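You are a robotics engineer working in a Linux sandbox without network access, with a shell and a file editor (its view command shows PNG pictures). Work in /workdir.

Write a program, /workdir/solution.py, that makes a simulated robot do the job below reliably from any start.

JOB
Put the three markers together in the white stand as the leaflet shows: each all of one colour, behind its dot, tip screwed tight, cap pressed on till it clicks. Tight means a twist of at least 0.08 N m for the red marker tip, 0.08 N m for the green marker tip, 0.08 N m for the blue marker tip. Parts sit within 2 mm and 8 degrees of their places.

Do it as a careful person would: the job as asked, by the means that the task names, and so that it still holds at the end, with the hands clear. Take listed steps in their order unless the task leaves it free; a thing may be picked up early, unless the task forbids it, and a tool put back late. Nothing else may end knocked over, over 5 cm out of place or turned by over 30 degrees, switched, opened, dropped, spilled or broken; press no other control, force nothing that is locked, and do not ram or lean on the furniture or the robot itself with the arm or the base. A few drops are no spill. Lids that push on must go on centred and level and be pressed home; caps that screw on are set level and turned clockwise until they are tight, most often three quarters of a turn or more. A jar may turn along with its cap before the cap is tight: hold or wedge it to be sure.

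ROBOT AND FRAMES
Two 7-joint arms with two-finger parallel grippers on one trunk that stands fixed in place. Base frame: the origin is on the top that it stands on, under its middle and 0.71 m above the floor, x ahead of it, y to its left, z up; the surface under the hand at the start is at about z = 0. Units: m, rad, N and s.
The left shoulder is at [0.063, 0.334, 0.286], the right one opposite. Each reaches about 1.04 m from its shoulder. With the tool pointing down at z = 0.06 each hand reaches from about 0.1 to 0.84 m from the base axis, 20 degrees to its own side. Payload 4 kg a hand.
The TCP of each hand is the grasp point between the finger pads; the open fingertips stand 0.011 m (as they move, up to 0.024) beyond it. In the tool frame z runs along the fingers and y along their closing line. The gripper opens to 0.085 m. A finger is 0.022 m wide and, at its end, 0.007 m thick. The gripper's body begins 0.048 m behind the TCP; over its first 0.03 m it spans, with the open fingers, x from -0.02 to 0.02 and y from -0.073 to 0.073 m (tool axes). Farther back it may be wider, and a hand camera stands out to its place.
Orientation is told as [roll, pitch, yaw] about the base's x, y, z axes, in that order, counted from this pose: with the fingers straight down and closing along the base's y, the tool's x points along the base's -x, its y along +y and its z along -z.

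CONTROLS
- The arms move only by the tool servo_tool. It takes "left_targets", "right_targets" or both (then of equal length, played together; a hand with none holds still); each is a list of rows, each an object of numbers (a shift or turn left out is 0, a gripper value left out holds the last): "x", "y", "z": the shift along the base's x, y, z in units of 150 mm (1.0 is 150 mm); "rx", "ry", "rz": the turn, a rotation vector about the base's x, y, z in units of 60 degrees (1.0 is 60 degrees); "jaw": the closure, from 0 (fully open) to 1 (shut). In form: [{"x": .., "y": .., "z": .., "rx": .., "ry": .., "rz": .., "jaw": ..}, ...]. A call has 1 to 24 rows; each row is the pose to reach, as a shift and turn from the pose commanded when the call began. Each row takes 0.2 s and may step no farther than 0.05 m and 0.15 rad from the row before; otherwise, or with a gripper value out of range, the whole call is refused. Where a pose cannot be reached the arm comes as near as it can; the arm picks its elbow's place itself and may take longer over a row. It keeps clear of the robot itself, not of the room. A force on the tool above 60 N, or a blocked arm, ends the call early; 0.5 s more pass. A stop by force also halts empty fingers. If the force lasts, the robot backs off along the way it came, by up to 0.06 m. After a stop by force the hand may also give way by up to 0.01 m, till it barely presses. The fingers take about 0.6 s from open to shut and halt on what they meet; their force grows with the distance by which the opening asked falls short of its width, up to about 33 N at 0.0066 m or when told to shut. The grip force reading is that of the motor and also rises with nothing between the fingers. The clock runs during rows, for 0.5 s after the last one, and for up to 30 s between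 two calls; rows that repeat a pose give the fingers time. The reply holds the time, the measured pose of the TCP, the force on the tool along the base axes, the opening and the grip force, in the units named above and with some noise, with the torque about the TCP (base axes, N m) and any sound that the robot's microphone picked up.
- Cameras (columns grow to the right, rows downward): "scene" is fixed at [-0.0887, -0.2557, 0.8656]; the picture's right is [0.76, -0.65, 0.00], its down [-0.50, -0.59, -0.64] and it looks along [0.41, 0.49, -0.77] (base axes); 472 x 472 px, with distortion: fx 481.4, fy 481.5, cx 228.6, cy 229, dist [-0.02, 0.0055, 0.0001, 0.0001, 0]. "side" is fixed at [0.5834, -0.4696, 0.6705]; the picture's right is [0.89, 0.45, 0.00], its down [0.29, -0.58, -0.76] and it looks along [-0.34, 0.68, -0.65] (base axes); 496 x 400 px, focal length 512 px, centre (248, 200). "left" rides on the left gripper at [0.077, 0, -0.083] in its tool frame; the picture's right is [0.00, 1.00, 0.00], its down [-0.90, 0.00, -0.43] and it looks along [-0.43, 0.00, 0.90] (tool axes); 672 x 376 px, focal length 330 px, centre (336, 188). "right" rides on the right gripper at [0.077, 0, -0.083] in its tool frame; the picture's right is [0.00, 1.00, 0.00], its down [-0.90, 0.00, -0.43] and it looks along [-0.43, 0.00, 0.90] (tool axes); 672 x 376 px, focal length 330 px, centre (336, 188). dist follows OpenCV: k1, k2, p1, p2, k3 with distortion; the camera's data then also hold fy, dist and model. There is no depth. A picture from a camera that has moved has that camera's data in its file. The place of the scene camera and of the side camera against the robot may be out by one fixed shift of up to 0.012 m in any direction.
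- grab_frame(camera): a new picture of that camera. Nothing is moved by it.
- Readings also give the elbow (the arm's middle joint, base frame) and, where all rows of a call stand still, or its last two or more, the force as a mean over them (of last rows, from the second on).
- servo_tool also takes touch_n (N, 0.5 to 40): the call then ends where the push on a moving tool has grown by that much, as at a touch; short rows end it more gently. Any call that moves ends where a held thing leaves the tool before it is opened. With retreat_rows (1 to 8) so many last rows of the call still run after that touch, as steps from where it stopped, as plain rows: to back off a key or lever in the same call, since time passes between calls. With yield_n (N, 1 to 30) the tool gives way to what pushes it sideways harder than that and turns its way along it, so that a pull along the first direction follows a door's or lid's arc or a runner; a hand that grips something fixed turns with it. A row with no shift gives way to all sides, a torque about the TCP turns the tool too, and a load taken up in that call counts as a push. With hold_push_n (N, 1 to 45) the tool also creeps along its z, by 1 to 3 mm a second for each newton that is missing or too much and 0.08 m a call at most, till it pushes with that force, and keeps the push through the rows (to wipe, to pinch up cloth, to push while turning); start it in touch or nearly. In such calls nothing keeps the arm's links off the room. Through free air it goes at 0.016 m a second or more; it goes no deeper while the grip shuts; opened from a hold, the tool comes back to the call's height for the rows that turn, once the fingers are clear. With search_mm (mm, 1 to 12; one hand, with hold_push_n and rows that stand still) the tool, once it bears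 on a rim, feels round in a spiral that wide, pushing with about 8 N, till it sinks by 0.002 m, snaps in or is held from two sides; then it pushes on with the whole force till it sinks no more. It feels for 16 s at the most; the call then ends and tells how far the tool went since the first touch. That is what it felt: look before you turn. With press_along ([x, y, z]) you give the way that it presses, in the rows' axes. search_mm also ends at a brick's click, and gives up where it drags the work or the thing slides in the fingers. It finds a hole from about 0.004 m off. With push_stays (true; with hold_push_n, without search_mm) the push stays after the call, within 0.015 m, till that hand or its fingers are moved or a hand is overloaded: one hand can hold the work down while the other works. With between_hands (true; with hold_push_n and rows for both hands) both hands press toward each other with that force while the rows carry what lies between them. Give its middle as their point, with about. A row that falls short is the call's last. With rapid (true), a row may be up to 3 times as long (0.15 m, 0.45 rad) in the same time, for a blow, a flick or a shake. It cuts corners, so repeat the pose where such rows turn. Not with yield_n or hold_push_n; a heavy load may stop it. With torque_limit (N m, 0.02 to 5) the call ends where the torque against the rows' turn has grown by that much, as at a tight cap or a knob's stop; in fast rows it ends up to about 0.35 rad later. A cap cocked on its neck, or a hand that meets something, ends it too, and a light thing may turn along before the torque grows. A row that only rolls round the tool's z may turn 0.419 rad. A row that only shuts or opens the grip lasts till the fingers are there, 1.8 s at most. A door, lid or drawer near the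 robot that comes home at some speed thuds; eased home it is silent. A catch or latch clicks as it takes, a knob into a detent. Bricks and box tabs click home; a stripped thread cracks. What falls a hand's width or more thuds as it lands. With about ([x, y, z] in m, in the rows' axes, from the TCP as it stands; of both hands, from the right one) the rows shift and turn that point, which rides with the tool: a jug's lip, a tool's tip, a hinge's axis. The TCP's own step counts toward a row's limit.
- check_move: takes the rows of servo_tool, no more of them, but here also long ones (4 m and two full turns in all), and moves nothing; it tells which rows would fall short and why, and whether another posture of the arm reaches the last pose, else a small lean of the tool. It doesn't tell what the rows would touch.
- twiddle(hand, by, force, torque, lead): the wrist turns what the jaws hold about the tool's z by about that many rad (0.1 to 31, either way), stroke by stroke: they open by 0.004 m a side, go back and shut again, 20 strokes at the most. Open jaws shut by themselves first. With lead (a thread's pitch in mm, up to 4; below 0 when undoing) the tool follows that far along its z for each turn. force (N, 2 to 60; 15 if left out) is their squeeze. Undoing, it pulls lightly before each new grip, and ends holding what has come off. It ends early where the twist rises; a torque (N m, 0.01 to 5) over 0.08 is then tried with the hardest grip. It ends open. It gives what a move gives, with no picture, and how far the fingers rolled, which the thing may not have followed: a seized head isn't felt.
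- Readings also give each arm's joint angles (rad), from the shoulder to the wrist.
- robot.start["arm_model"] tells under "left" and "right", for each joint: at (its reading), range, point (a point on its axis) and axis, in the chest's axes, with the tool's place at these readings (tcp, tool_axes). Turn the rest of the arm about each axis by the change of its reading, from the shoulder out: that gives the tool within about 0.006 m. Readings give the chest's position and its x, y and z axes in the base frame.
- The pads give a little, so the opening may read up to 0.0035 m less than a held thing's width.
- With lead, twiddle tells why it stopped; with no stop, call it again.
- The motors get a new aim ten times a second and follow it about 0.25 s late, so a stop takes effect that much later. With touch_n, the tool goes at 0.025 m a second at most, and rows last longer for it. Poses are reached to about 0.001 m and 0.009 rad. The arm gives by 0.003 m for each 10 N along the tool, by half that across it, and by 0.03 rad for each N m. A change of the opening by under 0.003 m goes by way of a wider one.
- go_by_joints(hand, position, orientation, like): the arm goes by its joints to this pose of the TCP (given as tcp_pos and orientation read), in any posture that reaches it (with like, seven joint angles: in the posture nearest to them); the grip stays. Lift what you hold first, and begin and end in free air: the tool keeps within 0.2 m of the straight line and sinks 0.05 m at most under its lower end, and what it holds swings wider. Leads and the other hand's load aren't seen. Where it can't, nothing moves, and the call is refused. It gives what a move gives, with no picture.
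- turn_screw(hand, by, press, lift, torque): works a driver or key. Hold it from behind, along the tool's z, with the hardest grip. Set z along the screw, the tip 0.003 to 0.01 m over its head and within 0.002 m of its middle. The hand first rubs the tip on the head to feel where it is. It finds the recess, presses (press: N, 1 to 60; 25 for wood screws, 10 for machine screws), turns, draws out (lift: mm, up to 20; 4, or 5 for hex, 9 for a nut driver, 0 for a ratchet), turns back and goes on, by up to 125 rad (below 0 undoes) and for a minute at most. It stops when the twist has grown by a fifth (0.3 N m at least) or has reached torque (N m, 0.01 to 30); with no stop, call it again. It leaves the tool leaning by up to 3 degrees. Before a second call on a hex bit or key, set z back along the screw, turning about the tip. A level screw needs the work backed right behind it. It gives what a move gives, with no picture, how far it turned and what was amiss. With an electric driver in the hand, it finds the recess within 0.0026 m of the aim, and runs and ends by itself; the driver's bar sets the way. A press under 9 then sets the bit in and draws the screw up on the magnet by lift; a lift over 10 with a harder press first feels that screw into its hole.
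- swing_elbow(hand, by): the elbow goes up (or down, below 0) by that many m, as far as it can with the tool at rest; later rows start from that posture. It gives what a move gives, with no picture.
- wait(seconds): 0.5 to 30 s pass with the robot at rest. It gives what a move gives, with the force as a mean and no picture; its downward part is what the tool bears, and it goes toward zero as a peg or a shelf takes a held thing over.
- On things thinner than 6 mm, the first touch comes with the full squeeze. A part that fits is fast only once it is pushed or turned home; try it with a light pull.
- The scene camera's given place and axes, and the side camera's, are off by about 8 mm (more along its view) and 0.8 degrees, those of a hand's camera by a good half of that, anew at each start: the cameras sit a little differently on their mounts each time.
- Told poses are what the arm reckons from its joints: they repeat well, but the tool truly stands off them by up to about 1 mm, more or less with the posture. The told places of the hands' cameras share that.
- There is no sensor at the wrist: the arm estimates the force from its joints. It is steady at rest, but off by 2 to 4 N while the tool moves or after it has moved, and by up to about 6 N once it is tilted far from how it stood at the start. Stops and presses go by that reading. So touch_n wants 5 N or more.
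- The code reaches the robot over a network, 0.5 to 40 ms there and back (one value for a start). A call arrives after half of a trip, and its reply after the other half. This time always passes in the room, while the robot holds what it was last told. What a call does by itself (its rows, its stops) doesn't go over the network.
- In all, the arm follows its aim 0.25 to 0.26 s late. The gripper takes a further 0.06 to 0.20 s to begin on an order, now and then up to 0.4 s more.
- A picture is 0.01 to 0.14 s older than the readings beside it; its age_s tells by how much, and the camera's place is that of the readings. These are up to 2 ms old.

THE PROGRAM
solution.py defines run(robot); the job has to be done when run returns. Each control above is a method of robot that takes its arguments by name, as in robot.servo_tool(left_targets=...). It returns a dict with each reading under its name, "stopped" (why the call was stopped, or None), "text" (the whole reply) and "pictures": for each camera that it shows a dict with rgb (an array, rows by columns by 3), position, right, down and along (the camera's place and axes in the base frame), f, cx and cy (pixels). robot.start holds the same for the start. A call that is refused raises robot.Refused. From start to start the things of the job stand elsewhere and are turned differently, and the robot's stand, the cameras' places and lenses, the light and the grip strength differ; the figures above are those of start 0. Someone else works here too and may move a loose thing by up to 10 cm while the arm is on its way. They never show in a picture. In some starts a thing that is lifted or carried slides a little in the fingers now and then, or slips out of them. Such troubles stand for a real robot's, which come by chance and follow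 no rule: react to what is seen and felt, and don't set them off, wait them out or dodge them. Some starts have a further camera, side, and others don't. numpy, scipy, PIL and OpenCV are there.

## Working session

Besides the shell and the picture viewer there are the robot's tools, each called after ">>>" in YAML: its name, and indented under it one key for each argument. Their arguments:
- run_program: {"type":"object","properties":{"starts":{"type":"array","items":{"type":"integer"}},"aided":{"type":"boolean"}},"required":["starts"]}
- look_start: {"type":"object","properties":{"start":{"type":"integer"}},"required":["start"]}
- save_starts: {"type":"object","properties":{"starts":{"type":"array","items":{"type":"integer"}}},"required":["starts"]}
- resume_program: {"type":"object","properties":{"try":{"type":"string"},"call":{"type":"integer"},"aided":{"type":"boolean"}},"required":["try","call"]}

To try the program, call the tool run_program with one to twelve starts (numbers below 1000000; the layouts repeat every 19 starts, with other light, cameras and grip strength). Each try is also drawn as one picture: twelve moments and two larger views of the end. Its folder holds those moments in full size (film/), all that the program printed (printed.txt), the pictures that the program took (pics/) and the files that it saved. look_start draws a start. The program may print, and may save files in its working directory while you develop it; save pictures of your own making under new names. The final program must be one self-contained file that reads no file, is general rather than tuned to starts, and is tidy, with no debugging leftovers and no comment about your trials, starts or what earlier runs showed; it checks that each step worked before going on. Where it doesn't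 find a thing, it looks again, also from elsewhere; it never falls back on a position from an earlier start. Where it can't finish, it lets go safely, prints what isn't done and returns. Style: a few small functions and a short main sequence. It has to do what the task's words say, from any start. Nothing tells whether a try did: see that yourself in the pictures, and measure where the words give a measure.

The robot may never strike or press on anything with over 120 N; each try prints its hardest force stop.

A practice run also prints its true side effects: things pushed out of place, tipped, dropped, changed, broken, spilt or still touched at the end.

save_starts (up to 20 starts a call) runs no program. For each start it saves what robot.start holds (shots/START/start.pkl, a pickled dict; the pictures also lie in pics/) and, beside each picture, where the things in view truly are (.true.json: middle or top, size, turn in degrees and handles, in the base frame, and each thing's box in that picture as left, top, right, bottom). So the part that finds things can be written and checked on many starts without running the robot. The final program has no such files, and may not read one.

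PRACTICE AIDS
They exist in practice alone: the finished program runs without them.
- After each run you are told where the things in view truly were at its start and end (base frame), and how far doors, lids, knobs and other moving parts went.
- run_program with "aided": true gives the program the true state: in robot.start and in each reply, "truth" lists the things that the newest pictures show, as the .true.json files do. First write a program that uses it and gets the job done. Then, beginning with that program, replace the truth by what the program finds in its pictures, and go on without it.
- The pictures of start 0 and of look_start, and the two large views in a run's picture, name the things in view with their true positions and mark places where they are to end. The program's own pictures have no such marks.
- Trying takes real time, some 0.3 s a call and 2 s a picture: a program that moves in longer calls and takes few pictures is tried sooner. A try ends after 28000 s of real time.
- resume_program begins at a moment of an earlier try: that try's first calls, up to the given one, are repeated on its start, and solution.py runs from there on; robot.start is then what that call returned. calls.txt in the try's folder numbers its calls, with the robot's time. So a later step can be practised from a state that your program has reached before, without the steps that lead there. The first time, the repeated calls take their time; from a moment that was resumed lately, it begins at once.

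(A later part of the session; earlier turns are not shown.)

```bash
cd /workdir && cat src/d_fit.py src/e_search.py src/f_map.py
```

```text
# ---------------------------------------------------------------- fitting shapes to pictures

def outlines(view, thing):
    """For each piece that may show: distance, paint, and its outline as points and as pixels."""
    found = []
    for paint, points, facing in SHAPES[thing.kind]:
        points = placed(thing.pose, points)
        to_eye = view.eye - points.mean(0)
        if facing is not None and np.dot(thing.pose[:3, :3] @ facing, to_eye) <= 0:
            continue
        if np.dot(to_eye, view.pose[:3, 2]) > -0.04 or points[:, 2].max() < thing.sunk_to + MM:
            continue
        points[:, 2] = np.maximum(points[:, 2], thing.sunk_to)
        pixels = view.pixels(points)
        hull = cv2.convexHull(pixels.astype(np.float32), returnPoints=False)[:, 0]
        distance = length(to_eye) - 0.02 * (facing is not None) + (thing.kind == "stand") * (1 + (facing is None))
        found.append((distance, PAINTS.index(thing.colour if paint == OWN else paint), points[hull], pixels[hull],
                      thing.sunk_to))
    return found


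def drawn(view, pieces):
    """A picture of which piece shows where, counted from 1."""
    picture = np.zeros(view.open_air.shape, np.uint8)
    for number in np.argsort([-piece[0] for piece in pieces]):
        cv2.fillConvexPoly(picture, np.rint(pieces[number][3] * 16).astype(np.int32), int(number) + 1, shift=4)
    return picture


def visible_edges(view, own, others):
    """Points on the outlines where the paint changes: 3D points, pixels, outward normals, paints."""
    picture = drawn(view, own + others)
    paint_of = np.array([-1] + [piece[1] for piece in own + others])
    found = [np.zeros((0, 8))]
    for number, (_, paint, points, pixels, sunk_to) in enumerate(own):
        sides = np.roll(pixels, -1, 0) - pixels
        along = np.r_[0, np.cumsum(length(sides))]
        at = np.interp(np.arange(1, along[-1], max(2.5, along[-1] / 120)), along, np.arange(len(along)))
        side, share = at.astype(int), at[:, None] % 1
        points = points[side] * (1 - share) + np.roll(points, -1, 0)[side] * share
        pixels, normals = view.pixels(points), unit(sides[side] @ [[0, -1], [1, 0]])
        across = pixels + np.array([-1.5, 1.6, 3])[:, None, None] * normals
        showing = looked_up(picture, across)
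        good = (showing[0] == number + 1) & (paint_of[showing[1:]] != paint).all(0)
        good &= looked_up(view.open_air, across).all(0) & (points[:, 2] > sunk_to + MM)
        found.append(np.c_[points, pixels, normals, np.full(len(at), paint)][good])
    return np.vstack(found)


def edge_offsets(view, edges, reach):
    """How far outward each edge truly lies, in pixels, and how clearly it shows."""
    steps = np.arange(-reach - 3, reach + 4)
    lines = edges[:, None, 3:5] + steps[:, None] * edges[:, None, 5:7]
    colours = sampled(view.image, lines)
    mask = sum((edges[:, 7:] == paint) * sampled(view.masks[paint], lines) for paint in np.unique(edges[:, 7]).astype(int))
    inner, outer = slice(1, -5), slice(5, -1)
    change = np.sqrt(colours[:, 4:-2]) - np.sqrt(colours[:, 2:-4])
    clarity = np.clip(1.5 * (mask[:, inner] - mask[:, outer]), 0, 1) * np.tanh(length(change) / 0.15)
    best = np.argmax(clarity * length(change) * np.exp(-0.5 * (steps[3:-3] / reach) ** 2), axis=1)
    rows = np.arange(len(edges))
    near = colours[rows[:, None], best[:, None] + np.arange(7)]
    slopes = np.einsum("nkc,nc->nk", np.diff(near, axis=1), near[:, 5] - near[:, 1])
    slopes = np.maximum(slopes - 0.3 * slopes.max(1, keepdims=True), 1e-9)
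    return best - reach + slopes @ np.arange(-2.5, 3) / slopes.sum(1), clarity[rows, best]


def fit(views, things, doubt, others=(), axes=np.eye(3), reaches=(8, 5, 3, 2, 2)):
    """Moves the things as one till their outlines lie on the pictures' edges.

    doubt: how far they may be off, along and about the axes, in mm and degrees.
    """
    doubt = np.array(doubt) * np.repeat([MM, DEG], 3)
    backdrops = [[piece for other in others for piece in outlines(view, other)] for view in views]
    total = np.zeros(6)
    for reach in reaches:
        middle, equations = things[0].middle, [np.zeros((0, 8))]
        for view, backdrop in zip(views, backdrops):
            edges = visible_edges(view, [piece for thing in things for piece in outlines(view, thing)], backdrop)
            if len(edges):
                points, normals = edges[:, :3], edges[:, 5:7]
                seen = placed(view.from_base, points)
                pull = np.c_[normals, -(normals * seen[:, :2]).sum(1) / seen[:, 2]] * view.focal / seen[:, 2:]
                pull = pull @ view.pose[:3, :3].T
                equations.append(np.c_[pull @ axes, np.cross(points - middle, pull) @ axes,
                                       np.transpose(edge_offsets(view, edges, reach))])
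        equations, step = np.vstack(equations), np.zeros(6)
        slopes, offsets, clarity = equations[:, :6] * doubt, equations[:, 6], equations[:, 7]
        for scale in (reach, reach / 2, reach / 3, reach / 3):
            weighted = slopes.T * clarity / (1 + ((offsets - slopes @ step) / scale) ** 2) ** 2
            step = np.linalg.solve(weighted @ slopes + np.eye(6), weighted @ offsets - total)
        total, step = total + step, step * doubt
        motion = frame(middle + axes @ step[:3], axes @ step[3:]) @ frame(-middle)
        for thing in things:
            thing.pose = motion @ thing.pose


def likeness(views, thing, others=()):
    """How well the pictures bear a thing out (0 to 1), and whether enough of it shows to tell (0 to 1)."""
    edge_hits, area_hits = [[]], [[]]
    for view in views:
        own, backdrop = outlines(view, thing), [piece for other in others for piece in outlines(view, other)]
        edges = visible_edges(view, own, backdrop)
        edges = edges[edges[:, 7] < len(COLOURS)]
        if len(edges):
            offsets, clarity = edge_offsets(view, edges, 3)
            edge_hits.append(ramp(clarity, 0.05, 0.3) * ramp(np.abs(offsets), 2.0, 1.0))
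            picture = drawn(view, own + backdrop) * view.open_air
            area_hits += [view.masks[piece[1]][picture == number + 1] for number, piece in enumerate(own)]
    edge_hits, area_hits = np.concatenate(edge_hits), np.concatenate(area_hits)
    return (edge_hits.mean() * area_hits.mean() if len(edge_hits) else 0.0), min(1, len(edge_hits) / min(60, 12 * len(views)))

# ---------------------------------------------------------------- finding the parts

CONVINCING = 0.45


def is_upright(pose):
    return tilt_of(pose) < 25 * DEG


def resting_ways(part, level):
    """The part in each way that it can rest at the origin on a surface, or in a recess of it."""
    ways = [part.at(frame(UP * level))]
    if part.kind == "cap":
        ways.append(part.at(frame(UP * (level + part.size), (np.pi, 0, 0))))
    if part.kind in ("barrel", "cartridge") and level > 0:
        depth = 0.018 if level == STAND_TOP else 0.011 if part.kind == "cartridge" else 0.006
        ways.append(part.at(frame(UP * (level - depth)), level))
    for heading in np.arange(0, 360, 15) * DEG:
        ways.append(part.at(lying_pose(part, UP * level, heading)))
    return ways


def lying_pose(part, spot, heading):
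    return frame(spot + UP * RADIUS[part.kind], UP * heading) @ frame(turn=(0, np.pi / 2, 0)) @ frame(-UP * part.size / 2)


def skin_of(part):
    """Points just under the coloured sides of a part, and the ways that they face."""
    profile = np.array([(point[2], length(point[:2])) for paint, points, _ in SHAPES[part.kind] if paint == OWN for point in points])
    heights = np.linspace(profile[0, 0] + 0.004, profile[-1, 0] - 0.004, 8)
    outward = np.array([ring(0, 1, (np.arange(4) * 90 + 30 * k) * DEG) / MM for k in range(8)])
    radii = np.minimum(np.interp(heights, *profile.T), RADIUS[part.kind]) - 0.002
    points = placed(part.pose, outward * radii[:, None, None] + UP * heights[:, None, None])
    return points[points[..., 2] > part.sunk_to], outward[points[..., 2] > part.sunk_to] @ part.pose[:3, :3].T


def unexplained(view, colour, others):
    """Where a colour shows that no other thing accounts for; NaN where the fingers hide the view."""
    pieces = [piece for other in others for piece in outlines(view, other)]
    same = np.array([0] + [piece[1] == PAINTS.index(colour) for piece in pieces], np.uint8)[drawn(view, pieces)]
    mask = np.where(cv2.dilate(same, np.ones((5, 5))), 0.2, view.masks[PAINTS.index(colour)])
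    return np.where(view.open_air, mask, np.nan)


def guesses(views, part, others, stand):
    """The likeliest poses of a part, by how much of its skin shows its colour."""
    masks = [unexplained(view, part.colour, others) for view in views]

    def coloured_share(points, outward):
        hits = weights = 0
        for view, mask in zip(views, masks):
            values = looked_up(mask, view.pixels(points), np.nan)
            weight = np.maximum((unit(view.eye - points) * outward).sum(-1), 0) * np.isfinite(values)
            hits, weights = hits + (weight * np.nan_to_num(values)).sum(-1), weights + weight.sum(-1)
        return hits / (weights + 0.03 * points.shape[1])

    table = np.mgrid[0.06:0.70:0.004, -0.56:0.56:0.004, 0:1].reshape(3, -1).T
    on_stand = (np.abs(placed(inverse(stand.pose), table)[:, :2]) < (0.036, 0.09)).all(1)
    ways, ranking = [], []
    for level, grid in ((0, table[~on_stand]), (BOARD_TOP, table[~on_stand]), (STAND_TOP, table[on_stand])):
        promise = np.max([coloured_share(grid[:, None] + UP * (level + up), UP) for up in (0.01, 0.024)], axis=0)
        grid, promise = grid[np.argsort(-promise)], -np.sort(-promise)
        for way in resting_ways(part, level):
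            spots = grid[promise > 0.15][:3000] if abs(way.pose[2, 2]) > 0.5 else grid[promise > 0.5][:500]
            points, outward = skin_of(way)
            ranking.append(np.c_[coloured_share(spots[:, None] + points, outward), spots,
                                 np.tile([len(ways), *way.pose[:3, 2]], (len(spots), 1))])
            ways.append(way)
    ranking = np.vstack(ranking)
    while len(ranking) and ranking[:, 0].max() > 0.35:
        best = ranking[ranking[:, 0].argmax()]
        way = ways[int(best[4])]
        yield part.at(shifted(way.pose, best[1:4]), way.sunk_to)
        ranking = ranking[(length(ranking[:, 1:4] - best[1:4]) > 0.02) | (ranking[:, 5:] @ best[5:] < 0.7)]


def turn_label(views, barrel, others, step=90):
    """Turns a barrel about its axis to where its foot and label suit the pictures best."""
    turned = [barrel.at(barrel.pose @ spin, barrel.sunk_to) for spin in spun(np.arange(0, 360, step) * DEG)]
    scores = [likeness(views, trial, others)[0] for trial in turned]
    barrel.pose = turned[int(np.argmax(scores + 0.02 * (np.arange(len(turned)) == 0)))].pose


def settle(views, part, others, doubt=(10, 10, 2, 3, 3, 20)):
    """Fits a roughly placed part, and tells how well the pictures bear it out."""
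    fit(views, [part], doubt, others, reaches=(9, 6, 4, 3))
    if part.kind == "barrel":
        turn_label(views, part, others, 15 if is_upright(part.pose) else 90)
    fit(views, [part], doubt, others, reaches=(4, 3, 2))
    return np.prod(likeness(views, part, others))


def search(views, part, others, stand, least):
    """Sets the part's pose if at least two pictures show it."""
    best, best_score = None, least
    for guess in itertools.islice(guesses(views, part, others, stand), 10):
        score = settle(views, guess, others)
        if score > best_score and sum(likeness([view], guess, others)[0] > 0.3 for view in views) >= 2:
            best, best_score = guess, score
        if best_score > 0.72:
            break
    if best:
        part.pose, part.sunk_to, part.lost = best.pose, best.sunk_to, False


# ---------------------------------------------------------------- a map of what stands on the table

CELL = 0.002
MAP_ORIGIN = np.array([-0.1, -0.66])
MAP_SHAPE = (460, 660)
MAP_POINTS = np.dstack([*(np.indices(MAP_SHAPE) + 0.5) * CELL + MAP_ORIGIN[:, None, None], np.zeros(MAP_SHAPE)])


class DepthPicture:
    """The depths that two views from side by side give."""

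    def __init__(self, first, second, most=128):
        right = unit(second.eye - first.eye)
        down = unit(np.cross(first.pose[:3, 2], right))
        self.eye, self.axes = first.eye, np.transpose([right, down, np.cross(right, down)])
        self.depth_by_shift = first.focal * length(second.eye - first.eye)
        lens = np.array([[first.focal, 0, first.centre[0]], [0, first.focal, first.centre[1]], [0, 0, 1]])
        self.lens, size = lens + [[0, 0, most], [0, 0, 0], [0, 0, 0]], (first.size + (most, 0)).tolist()
        pictures, valid = [], []
        for view in (first, second):
            warp = self.lens @ self.axes.T @ view.pose[:3, :3] @ np.linalg.inv(lens)
            pictures.append(cv2.warpPerspective(np.uint8(np.sqrt(view.image / 2).clip(0, 1) * 255), warp, size))
            valid.append(cv2.erode(cv2.warpPerspective(view.open_air, warp, size), np.ones((11, 11))))
        matcher = cv2.StereoSGBM_create(0, most, 5, P1=600, P2=3600, disp12MaxDiff=1, uniquenessRatio=12,
                                        speckleWindowSize=60, speckleRange=1, mode=cv2.STEREO_SGBM_MODE_HH)
        shift = matcher.compute(*pictures) / 16
        v, u = np.indices(shift.shape)
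        self.shift = np.where((shift > 8) & (valid[0] & looked_up(valid[1], np.dstack([u - shift, v])) > 0), shift, np.nan)

    def points(self):
        v, u = np.nonzero(np.isfinite(self.shift))
        rays = np.c_[u, v, np.ones(len(u))] @ np.linalg.inv(self.lens).T @ self.axes.T
        return self.eye + rays * (self.depth_by_shift / self.shift[v, u])[:, None]

    def votes(self, points):
        """1 where this picture has a surface at a point, -1 where it sees past it."""
        seen = (points - self.eye) @ self.axes @ self.lens.T
        depth = np.maximum(seen[:, 2], 0.01)
        nearer = self.depth_by_shift / depth - looked_up(self.shift, seen[:, :2] / depth[:, None], np.nan)
        return 1 * (np.abs(nearer) < 0.5) - (nearer > 0.7)


def cells_of(points):
    return tuple(np.clip((points[..., k] - MAP_ORIGIN[k]) / CELL, 0, MAP_SHAPE[k] - 1).astype(int) for k in (0, 1))


def disc(radius):
    return cv2.getStructuringElement(cv2.MORPH_ELLIPSE, (2 * round(radius / CELL) + 1,) * 2)


def clutter_map(views, things):
    """From 0 where some view shows bare table to 1 where none does; NaN where none shows the place."""
    least = np.full(MAP_SHAPE, np.nan, np.float32)
    for view in views:
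        grey = cv2.GaussianBlur(view.image.mean(2), (0, 0), 0.7)
        contrast = cv2.morphologyEx(np.log(grey + 0.1), cv2.MORPH_GRADIENT, np.ones((3, 3)))
        busy = cv2.dilate(np.maximum(ramp(contrast, 0.08, 0.2), ramp(view.masks[3], 0.9, 0.6)), np.ones((3, 3)))
        hidden = drawn(view, [piece for thing in things for piece in outlines(view, thing)]) + 1 - view.open_air
        busy[cv2.dilate(hidden, np.ones((9, 9))) > 0] = np.nan
        least = np.fmin(least, looked_up(busy, view.pixels(MAP_POINTS + UP * 0.004), np.nan))
    return least


def footprints(things):
    heights = np.zeros(MAP_SHAPE, np.float32)
    pieces = [placed(thing.pose, points) for thing in things for _, points, _ in SHAPES[thing.kind]]
    for points in sorted(pieces, key=lambda points: points[:, 2].max()):
        cv2.fillConvexPoly(heights, cv2.convexHull(np.int32(cells_of(points)[::-1]).T.copy()), points[:, 2].max())
    return heights


def leaflet_heights(points):
    """The heights of the leaning plane that most of the tall points lie on, down to the table."""
    points = points[(points[:, 2] > 0.1) & (points[:, 0] < 0.74)][::20]
    trios = np.random.default_rng(0).choice(points, (300, 3)) if len(points) else np.zeros((1, 3, 3))
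    normals = unit(np.cross(trios[:, 1] - trios[:, 0], trios[:, 2] - trios[:, 0]))
    near = (np.abs(points @ normals.T - (trios[:, 0] * normals).sum(1)) < 0.004) & (np.abs(normals[:, 2]) > 0.2)
    points = points[near[:, near.sum(0).argmax()]]
    if len(points) < 500:
        return np.zeros(MAP_SHAPE, np.float32)
    middle = points.mean(0)
    normal = np.linalg.svd(points - middle, full_matrices=False)[2][2]
    edge = unit(np.cross(normal, UP))
    first, last = np.percentile(points @ edge, (0.1, 99.9))
    heights = (middle - MAP_POINTS) @ normal / normal[2]
    top = points[:, 2].max() + 0.01
    covered = (np.abs(MAP_POINTS @ edge - (first + last) / 2) < (last - first) / 2 + 0.004) & (heights < 2 * top)
    return np.float32(np.clip(heights, 0, top) * covered)


def height_map(depth_pictures, things):
    """The heights of the tall things on the table, other than the given ones."""
    points = np.vstack([picture.points() for picture in depth_pictures])
    points = points[points[:, 2] > 0.055]
    votes = sum(picture.votes(points) for picture in depth_pictures)
    leaflet, heights = leaflet_heights(points[votes > 0]), np.zeros(MAP_SHAPE, np.float32)
    np.maximum.at(heights, cells_of(points[votes > 1]), points[votes > 1, 2])
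    heights[heights < cv2.dilate(np.maximum(footprints(things), leaflet), disc(0.016)) * 1.25] = 0
    heights = cv2.medianBlur(heights, 3)
    _, labels, stats, _ = cv2.connectedComponentsWithStats(np.uint8(heights > 0))
    heights[stats[labels, 4] < 20] = 0
    slopes = [cv2.dilate(heights, disc(radius)) * share for radius, share in ((0, 1), (0.012, 0.7), (0.024, 0.4))]
    return np.maximum.reduce([leaflet, *slopes])
```

```bash
cd /workdir && cat src/m_hand.py src/n_scene.py src/o_look.py
```

```text
# ---------------------------------------------------------------- moving a hand

FULL_OPENING = 0.085
CLEAR_HEIGHT = 0.33
UPPER_ARM, FOREARM, WRIST_TO_TCP = 0.421, 0.314, 0.31
UNWORKABLE = 1000


class Hand:
    """One arm: its last readings, its load and its camera's calibration."""

    def __init__(self, robot, side):
        self.robot, self.side = robot, side
        self.outward = 1 if side == "left" else -1
        self.shoulder = np.array(robot.start["arm_model"][side]["point"][1]) + robot.start["chest position"]
        self.mount_error, self.offset = np.eye(4), np.zeros(3)
        self.parked, self.load, self.load_in_tool = False, None, None
        self.note(robot.start)

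    def note(self, reply):
        position, angles, self.width, self.joints = (
            np.array(reply[f"{self.side}_{name}"]) for name in ("tcp_pos", "orientation", "grip_width", "joint angles"))
        self.pose = frame(position + self.offset, Rotation.from_euler("xyz", angles).as_rotvec()) @ FINGERS_DOWN
        self.time = reply["time_s"]
        if self.load:
            self.load.pose = self.pose @ self.load_in_tool
        return reply

    def use(self, control, **options):
        """Runs one of the robot's own skills with this hand."""
        return self.note(getattr(self.robot, control)(hand=self.side, **options))

    def look(self):
        self.note(self.robot.wait(seconds=0.5))
        return View(self, self.robot.grab_frame(camera=self.side)["pictures"][self.side])

    def to_wrist(self, tool):
        return tool[..., :3, 3] - WRIST_TO_TCP * tool[..., :3, 2] - self.shoulder

    def bearing(self, tool):
        wrist = self.to_wrist(tool)
        return np.arctan2(wrist[..., 1], wrist[..., 0])

    def roll(self, tool):
        """The wrist's roll for a pose, from 0 to a full turn; it cannot pass through 0."""
        return (tool_yaw(tool) - self.bearing(tool)) % (2 * np.pi)

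    def rolled_at(self, position, roll, pitch=0):
        """A pose with the wrist rolled so many degrees outward, and the fingers pitched forward."""
        yaw = self.bearing(tool_pose(position)) + self.outward * roll * DEG
        return tool_pose(position, yaw) @ frame(turn=(0, -pitch * DEG, 0))

    def strain(self, tools):
        """A cost for each pose that grows toward the limits of the arm."""
        wrist = self.to_wrist(tools)
        span, far_span = length(wrist), length(wrist + UP * 0.14)
        along = unit(wrist)
        slant = np.arccos(np.clip((FOREARM ** 2 + span ** 2 - UPPER_ARM ** 2) / (2 * FOREARM * span), -1, 1))[..., None]
        forearm = along * np.cos(slant) - unit(UP - along * along[..., 2:]) * np.sin(slant)
        bend = np.arccos(np.clip((forearm * tools[..., :3, 2]).sum(-1), -1, 1))
        lean = np.arccos(np.clip(-tools[..., 2, 2], -1, 1))
        loads = np.array([ramp(far_span, 0.55, 0.715), ramp(span, 0.4, 0.28), ramp(bend, 85 * DEG, 112 * DEG),
                          ramp(lean, 35 * DEG, 65 * DEG),
                          ramp(np.abs(self.roll(tools) - np.pi) + 0.6 * lean, 120 * DEG, 160 * DEG)])
        return (3 * loads ** 2).sum(0) + UNWORKABLE * (loads >= 1).any(0)

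    def path(self, poses, step=0.045, turn_step=0.14):
        """Short steps through the poses. Large turns go the way round that the wrist allows."""
        steps, last = [], self.pose
        felt = np.pi - self.outward * self.joints[6]
        roll = felt + wrapped(self.roll(last) - felt)
        for pose in poses:
            yaw, lean, new_lean = tool_yaw(last), tool_lean(last), tool_lean(pose)
            swing, turn = wrapped(self.bearing(pose) - self.bearing(last)), wrapped(tool_yaw(pose) - yaw)
            if abs(turn) > 0.2 or abs(swing) > 0.2:
                turn = self.roll(pose) - roll + swing
            shift = pose[:3, 3] - last[:3, 3]
            count = int(max(length(shift) / step, np.hypot(turn, length(new_lean - lean)) / turn_step)) + 1
            count += int(count * min(abs(turn), length(new_lean - lean), 1) * length(new_lean + lean) / 8)
            steps += [tool_pose(last[:3, 3] + share * shift, yaw + share * turn, lean + share * (new_lean - lean))
                      for share in np.arange(1, count + 1) / count]
            last, roll = pose, roll + turn - swing
        return steps

    def rows(self, steps, start, opening=None):
        rows, last = [], np.zeros(3)
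        for pose in steps:
            turn = turn_of(pose @ inverse(start))
            turn = min((turn, turn - 2 * np.pi * unit(turn)), key=lambda same: length(same - last))
            values = np.r_[(pose[:3, 3] - start[:3, 3]) / 0.15, turn / (60 * DEG)]
            rows.append(dict(zip(("x", "y", "z", "rx", "ry", "rz"), values.round(6).tolist())))
            if opening is not None:
                rows[-1]["jaw"] = float(np.clip(1 - opening / FULL_OPENING, 0, 1))
            last = turn
        return {f"{self.side}_targets": rows}

    def can_follow(self, *poses):
        try:
            rows = self.rows(self.path(poses, step=0.4, turn_step=0.9), self.pose)
            return "fall short" not in self.robot.check_move(**rows)["text"]
        except self.robot.Refused:
            return False

    def move(self, pose, opening=None, step=0.045, **options):
        """Goes to a pose. Only a touch that was asked for may end the move early."""
        steps, start = np.array(self.path([pose], step)), self.pose
        for some in np.array_split(steps, len(steps) // 25 + 1):
            reply = self.note(self.robot.servo_tool(**self.rows(some, start, opening), **options))
            if "out of reach" in reply["text"] or (reply["stopped"] and "touch_n" not in options):
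                raise Trouble(f"the {self.side} hand did not get there: {reply['stopped'] or 'out of reach'}")
            if reply["stopped"]:
                break
            start = some[-1]
        return reply

    def grip(self, opening):
        self.move(self.pose, opening)

    def go_exactly(self, pose):
        """Goes to a nearby pose and takes out what the arm is left off it."""
        for _ in range(4):
            self.move(pose)
            miss, turn = pose[:3, 3] - self.pose[:3, 3], turn_of(pose @ inverse(self.pose))
            if length(miss[:2]) < 0.7 * MM and abs(miss[2]) < 1.5 * MM and length(turn) < 0.7 * DEG:
                return

    def lower(self, height, force=8):
        """Goes straight down to a height, or till it touches with that force."""
        return self.move(shifted(self.pose, UP * (height - self.pose[2, 3])), step=0.004, touch_n=force)

    def rise(self, height):
        if self.pose[2, 3] < height - 3 * MM:
            self.move(raised(self.pose, height))

    def is_wound_up(self):
        return abs(self.joints[0]) > 2.3 or abs(self.joints[2]) > 1.5

    def park(self):
        """Goes out to its own side, and into an easy posture."""
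        if self.parked:
            return
        self.rise(CLEAR_HEIGHT)
        spot = self.shoulder * (1, 1, 0) + (0.27, 0.2 * self.outward, CLEAR_HEIGHT + 0.02)
        bearing, wrist = self.bearing(tool_pose(spot)), np.clip(self.joints[6], -2, 2)
        yaw = wrapped(bearing + np.pi - self.outward * wrist)
        try:
            self.use("go_by_joints", position=spot.tolist(), orientation=[0, 0, yaw],
                     like=[-self.outward * bearing, 0.1, 0, 1.7, 0, 1.4, wrist])
        except self.robot.Refused:
            self.move(tool_pose(spot, yaw))
        self.parked = True


# ---------------------------------------------------------------- what is known of the table

MOST_TRIES = 15
MARGINS = ((0.0, 40), (0.002, 8), (0.005, 3), (0.010, 1), (0.018, 0.4))


class Scene:
    """The hands, the stand, the parts, and maps of what else is on the table."""

    def __init__(self, robot):
        self.hands = [Hand(robot, side) for side in ("left", "right")]
        self.stand = Thing("stand")
        self.parts = [Thing(kind, colour, lost=True) for kind in STEPS for colour in COLOURS]
        self.heights, self.clutter = np.zeros((2, *MAP_SHAPE), np.float32)

    def things(self, *left_out):
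        """The things whose places are known, without the cartridges that a tip hides."""
        hidden = [marker[1] for colour in COLOURS if len(marker := self.marker(colour)) > 2]
        return [thing for thing in [self.stand] + self.parts if not thing.lost and thing not in (*left_out, *hidden)]

    def marker(self, colour):
        """The parts of a colour that are in place, from the barrel on."""
        return [part for part in self.parts if part.colour == colour and part.done]

    def assembly(self):
        return [self.stand] + [part for part in self.parts if part.done]

    def is_due(self, part):
        return len(self.marker(part.colour)) == STEPS.index(part.kind) and part.tries < MOST_TRIES

    def seat(self, part):
        """Where a part is to end: in its socket, or on the axis of its barrel."""
        seat = self.stand.pose @ frame((0, SOCKET_SIDE[part.colour], SEAT_HEIGHT[part.kind] - STAND_TOP))
        if part.kind != "barrel":
            barrel = self.marker(part.colour)[0]
            seat[:2, 3] = placed(barrel.pose, UP * barrel.size)[:2]
        return seat

    def move_stand(self, pose):
        """Notes the stand's pose, with each finished part squarely on its seat."""
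        turns = {part: turn_of(inverse(self.stand.pose) @ part.pose)[2] for part in self.parts if part.done}
        self.stand.pose = pose
        for part, turn in turns.items():
            part.pose = self.seat(part) @ frame(turn=UP * round(turn / (np.pi / 2)) * np.pi / 2)

    def obstacles(self, margin, *left_out):
        """The heights that a hand has to stay above, to keep that far from things."""
        heights = cv2.dilate(np.maximum(self.heights, footprints(self.things(*left_out))), disc(margin))
        return heights + margin * (heights > 0)

    def crowding(self, tools, skin, *left_out):
        """A cost for each pose of a hand that grows as it comes near to things."""
        limits = [(self.obstacles(margin, *left_out), weight) for margin, weight in MARGINS]
        clutter, costs = cv2.dilate(np.nan_to_num(self.clutter), disc(CELL)), [[]]
        for some in np.array_split(tools, len(tools) // 300 + 1):
            points = placed(some, skin)
            cells, z = cells_of(points), points[..., 2]
            low = clutter[cells] * ramp(z, BOARD_TOP + 0.002, 0.005)
            cost = UNWORKABLE * (z.min(1) < 0.002) + 15 * low.max(1) + 0.3 * low.sum(1)
            for heights, weight in limits:
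                count = (z < heights[cells]).sum(1)
                cost += weight * ((count > 0) + 0.01 * count)
            costs.append(cost)
        return np.concatenate(costs)

    def call(self, hand):
        """Parks the other hand, so that this one can work."""
        for other in self.hands:
            if other is not hand or (hand.is_wound_up() and not hand.load):
                other.park()
        hand.parked = False

    def nearest_hand(self, point):
        """The hand that reaches above a point with the most ease."""
        return min(self.hands, key=lambda hand: hand.strain(hand.rolled_at((*point[:2], 0.15), 180)) + hand.parked)


def crossing_height(scene, hand, end, opening):
    """The height at which the hand and its load pass over everything, and past its own shoulder."""
    skin = hand_skin(opening)
    if hand.load:
        skin = np.vstack([skin, *(placed(hand.load_in_tool, points) for _, points, _ in SHAPES[hand.load.kind])])
    steps = np.array([hand.pose] + hand.path([end], step=0.02, turn_step=0.2))
    points, wrist = placed(steps, skin), hand.to_wrist(steps)
    floor = np.maximum(scene.obstacles(0.02, hand.load)[cells_of(points)], 0.115)
    over_things = (floor - points[..., 2]).max(1)
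    past_shoulder = np.sqrt(np.maximum(0.3 ** 2 - length(wrist[:, :2]) ** 2, 0)) - np.abs(wrist[:, 2])
    return min((steps[:, 2, 3] + np.maximum(over_things, past_shoulder * (length(wrist) < 0.3))).max(), 0.38)


def travel(scene, hand, pose, opening=None):
    """Takes a hand up, across and down to a pose."""
    scene.call(hand)
    height = crossing_height(scene, hand, pose, max(hand.width, opening or 0))
    hand.rise(height)
    hand.move(raised(pose, height), opening)
    if pose[2, 3] < height - 3 * MM:
        hand.move(pose)


# ---------------------------------------------------------------- looking around

# Each station: x, y toward the hand's own side, z, and the forward pitch of the fingers.
STATIONS = ((0.38, 0.25, 0.33, 0), (0.2, 0.25, 0.33, 0), (0.2, 0.06, 0.33, 0), (0.38, 0.06, 0.33, 0), (0.42, 0.12, 0.38, 40))
# Each look at the stand for calibration: the wrist's roll, z and pitch.
CALIBRATION_LOOKS = ((50, 0.17, 0), (120, 0.17, -20), (190, 0.17, 0), (260, 0.15, 0))


def station_views(scene, hand, stations, sidesteps=(0.0,), roll=42):
    scene.call(hand)
    hand.rise(CLEAR_HEIGHT)
    views = []
    for (x, y, z, pitch), sidestep in itertools.product(stations, sidesteps):
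        hand.move(hand.rolled_at((x, y * hand.outward, z), roll, pitch) @ frame((0, sidestep, 0)), FULL_OPENING)
        views.append(hand.look())
    return views


def sighted_stand(views):
    """The stand's pose from the last of the views that shows its dots, or None."""
    return next((stand_pose_from(view, dots) for view in views[::-1] if (dots := find_dots(view)) is not None), None)


def calibrate_hand(scene, hand, views):
    """Finds the stand, and from it the errors of this arm and its camera. Returns the views that it took."""
    for attempt in range(4):
        if attempt:
            views = station_views(scene, hand, STATIONS[:4], roll=42 + 70 * attempt)
        if (pose := sighted_stand(views)) is None:
            continue
        close = []
        hand.move(hand.rolled_at((*pose[:2, 3], 0.3), CALIBRATION_LOOKS[0][0]))
        for roll, height, pitch in CALIBRATION_LOOKS:
            hand.move(hand.rolled_at((*pose[:2, 3], height + 0.02 * attempt), roll + 10 * attempt, pitch))
            close.append(hand.look())
        if found := calibrate(views + close) or calibrate(close):
            hand.mount_error, pose = found
            if scene.stand.pose is None or length(pose[:2, 3] - scene.stand.pose[:2, 3]) > 0.007:
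                scene.stand.pose = shifted(pose, UP * (STAND_TOP - pose[2, 3]))
            hand.offset = scene.stand.pose[:3, 3] - pose[:3, 3]
            return close
    raise Trouble("the stand was not found")


def recognise(scene, views):
    """Searches the views for the lost parts, the clearest first."""
    for least, kind in itertools.product((0.62, CONVINCING), ("barrel", "cartridge", "cap", "tip")):
        for part in scene.parts:
            if part.lost and part.kind == kind:
                search(views, part, scene.things(), scene.stand, least)


def survey(scene):
    """Calibrates both cameras, finds the stand and the parts, and maps the table."""
    pairs, close = [], []
    for hand in scene.hands:
        views = station_views(scene, hand, STATIONS, sidesteps=(-0.022, 0.022))
        close += calibrate_hand(scene, hand, views)
        pairs += zip(views[::2], views[1::2])
    views = [view for pair in pairs for view in pair] + close
    for view in views:
        view.mount()
    recognise(scene, [view for view, _ in pairs if length(tool_lean(view.tool)) < 0.1] + close)
    if any(part.lost for part in scene.parts):
        search_everywhere(scene)
    scene.clutter = clutter_map(views, scene.things())
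    scene.heights = height_map([DepthPicture(*pair) for pair in pairs], scene.things())
    for middle, radius in [(np.zeros(3), 0.085)] + [(hand.shoulder, 0.052) for hand in scene.hands]:
        scene.heights[length(MAP_POINTS[..., :2] - middle[:2]) < radius] = 0.3


def views_around(scene, point, rolls=(60, 180, 300)):
    spot = np.clip(point[:2], (0.2, -0.4), (0.46, 0.4))
    hand, views = scene.nearest_hand(spot), []
    for roll in rolls if hand.outward * hand.roll(hand.pose) % (2 * np.pi) < np.pi else rolls[::-1]:
        travel(scene, hand, hand.rolled_at((*spot, 0.27), roll), None if hand.load else FULL_OPENING)
        views.append(hand.look())
    return views


def follow_stand(scene, views):
    """Fits the stand with all that is in it, and tells whether the views bear that out."""
    pose = sighted_stand(views)
    moved = pose is not None and length(dot_places(pose) - dot_places(scene.stand.pose)).max() > 0.004
    scene.move_stand(pose if moved else scene.stand.pose)
    shown = [thing for thing in scene.assembly() if thing in scene.things()]
    fit(views, shown, (3, 3, 0, 0, 0, 2), scene.things(*shown))
    scene.move_stand(scene.stand.pose)
    return max(np.prod(likeness(views, thing, scene.things(thing))) for thing in shown) > CONVINCING


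def notice_changes(scene, views):
    """Marks as lost each loose part that the views should show and do not."""
    for part in scene.things(*scene.assembly(), *(hand.load for hand in scene.hands)):
        score, shown = likeness(views, part, scene.things(part))
        if shown == 1 and score < 0.15:
            trial = part.at(part.pose, part.sunk_to)
            part.lost = settle(views, trial, scene.things(part)) < CONVINCING
            part.pose = part.pose if part.lost else trial.pose


def seen_at_seat(scene, views, part):
    """Tells whether the views show a part at or just above its seat, and if so notes its pose."""
    trial, others = part.at(part.pose if part.done else scene.seat(part), SUNK_TO[part.kind]), scene.things(part)
    if part.kind == "cartridge":
        top = placed(trial.pose, ring(88, 4))
        seen = np.mean([looked_up(view.masks[PAINTS.index(WHITE)] * view.open_air, view.pixels(top)) for view in views]) > 0.6
    else:
        fit(views, [trial], (1, 1, 3, 0.3, 0.3, 0), others)
        seen = np.prod(likeness(views, trial, others)) > CONVINCING
    if seen:
        part.pose, part.sunk_to = trial.pose, trial.sunk_to
    part.lost = not seen
    return seen


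def search_everywhere(scene):
    roll = np.random.uniform(40, 100)
    views = [view for hand in scene.hands for view in station_views(scene, hand, STATIONS[:4], roll=roll)]
    notice_changes(scene, views)
    recognise(scene, views)


def find_again(scene, part):
    """Looks for a lost part where it was last seen, then at the stand, then all over the table."""
    part.tries += 1
    for thing in (part, scene.stand):
        if part.lost and thing.pose is not None:
            views = views_around(scene, thing.middle)
            if follow_stand(scene, views) and scene.is_due(part):
                seen_at_seat(scene, views, part)
            notice_changes(scene, views)
            recognise(scene, views)
    if part.lost:
        search_everywhere(scene)
    if part.lost:
        part.tries += MOST_TRIES // 3
        raise Trouble(f"the {part} was not found")
```

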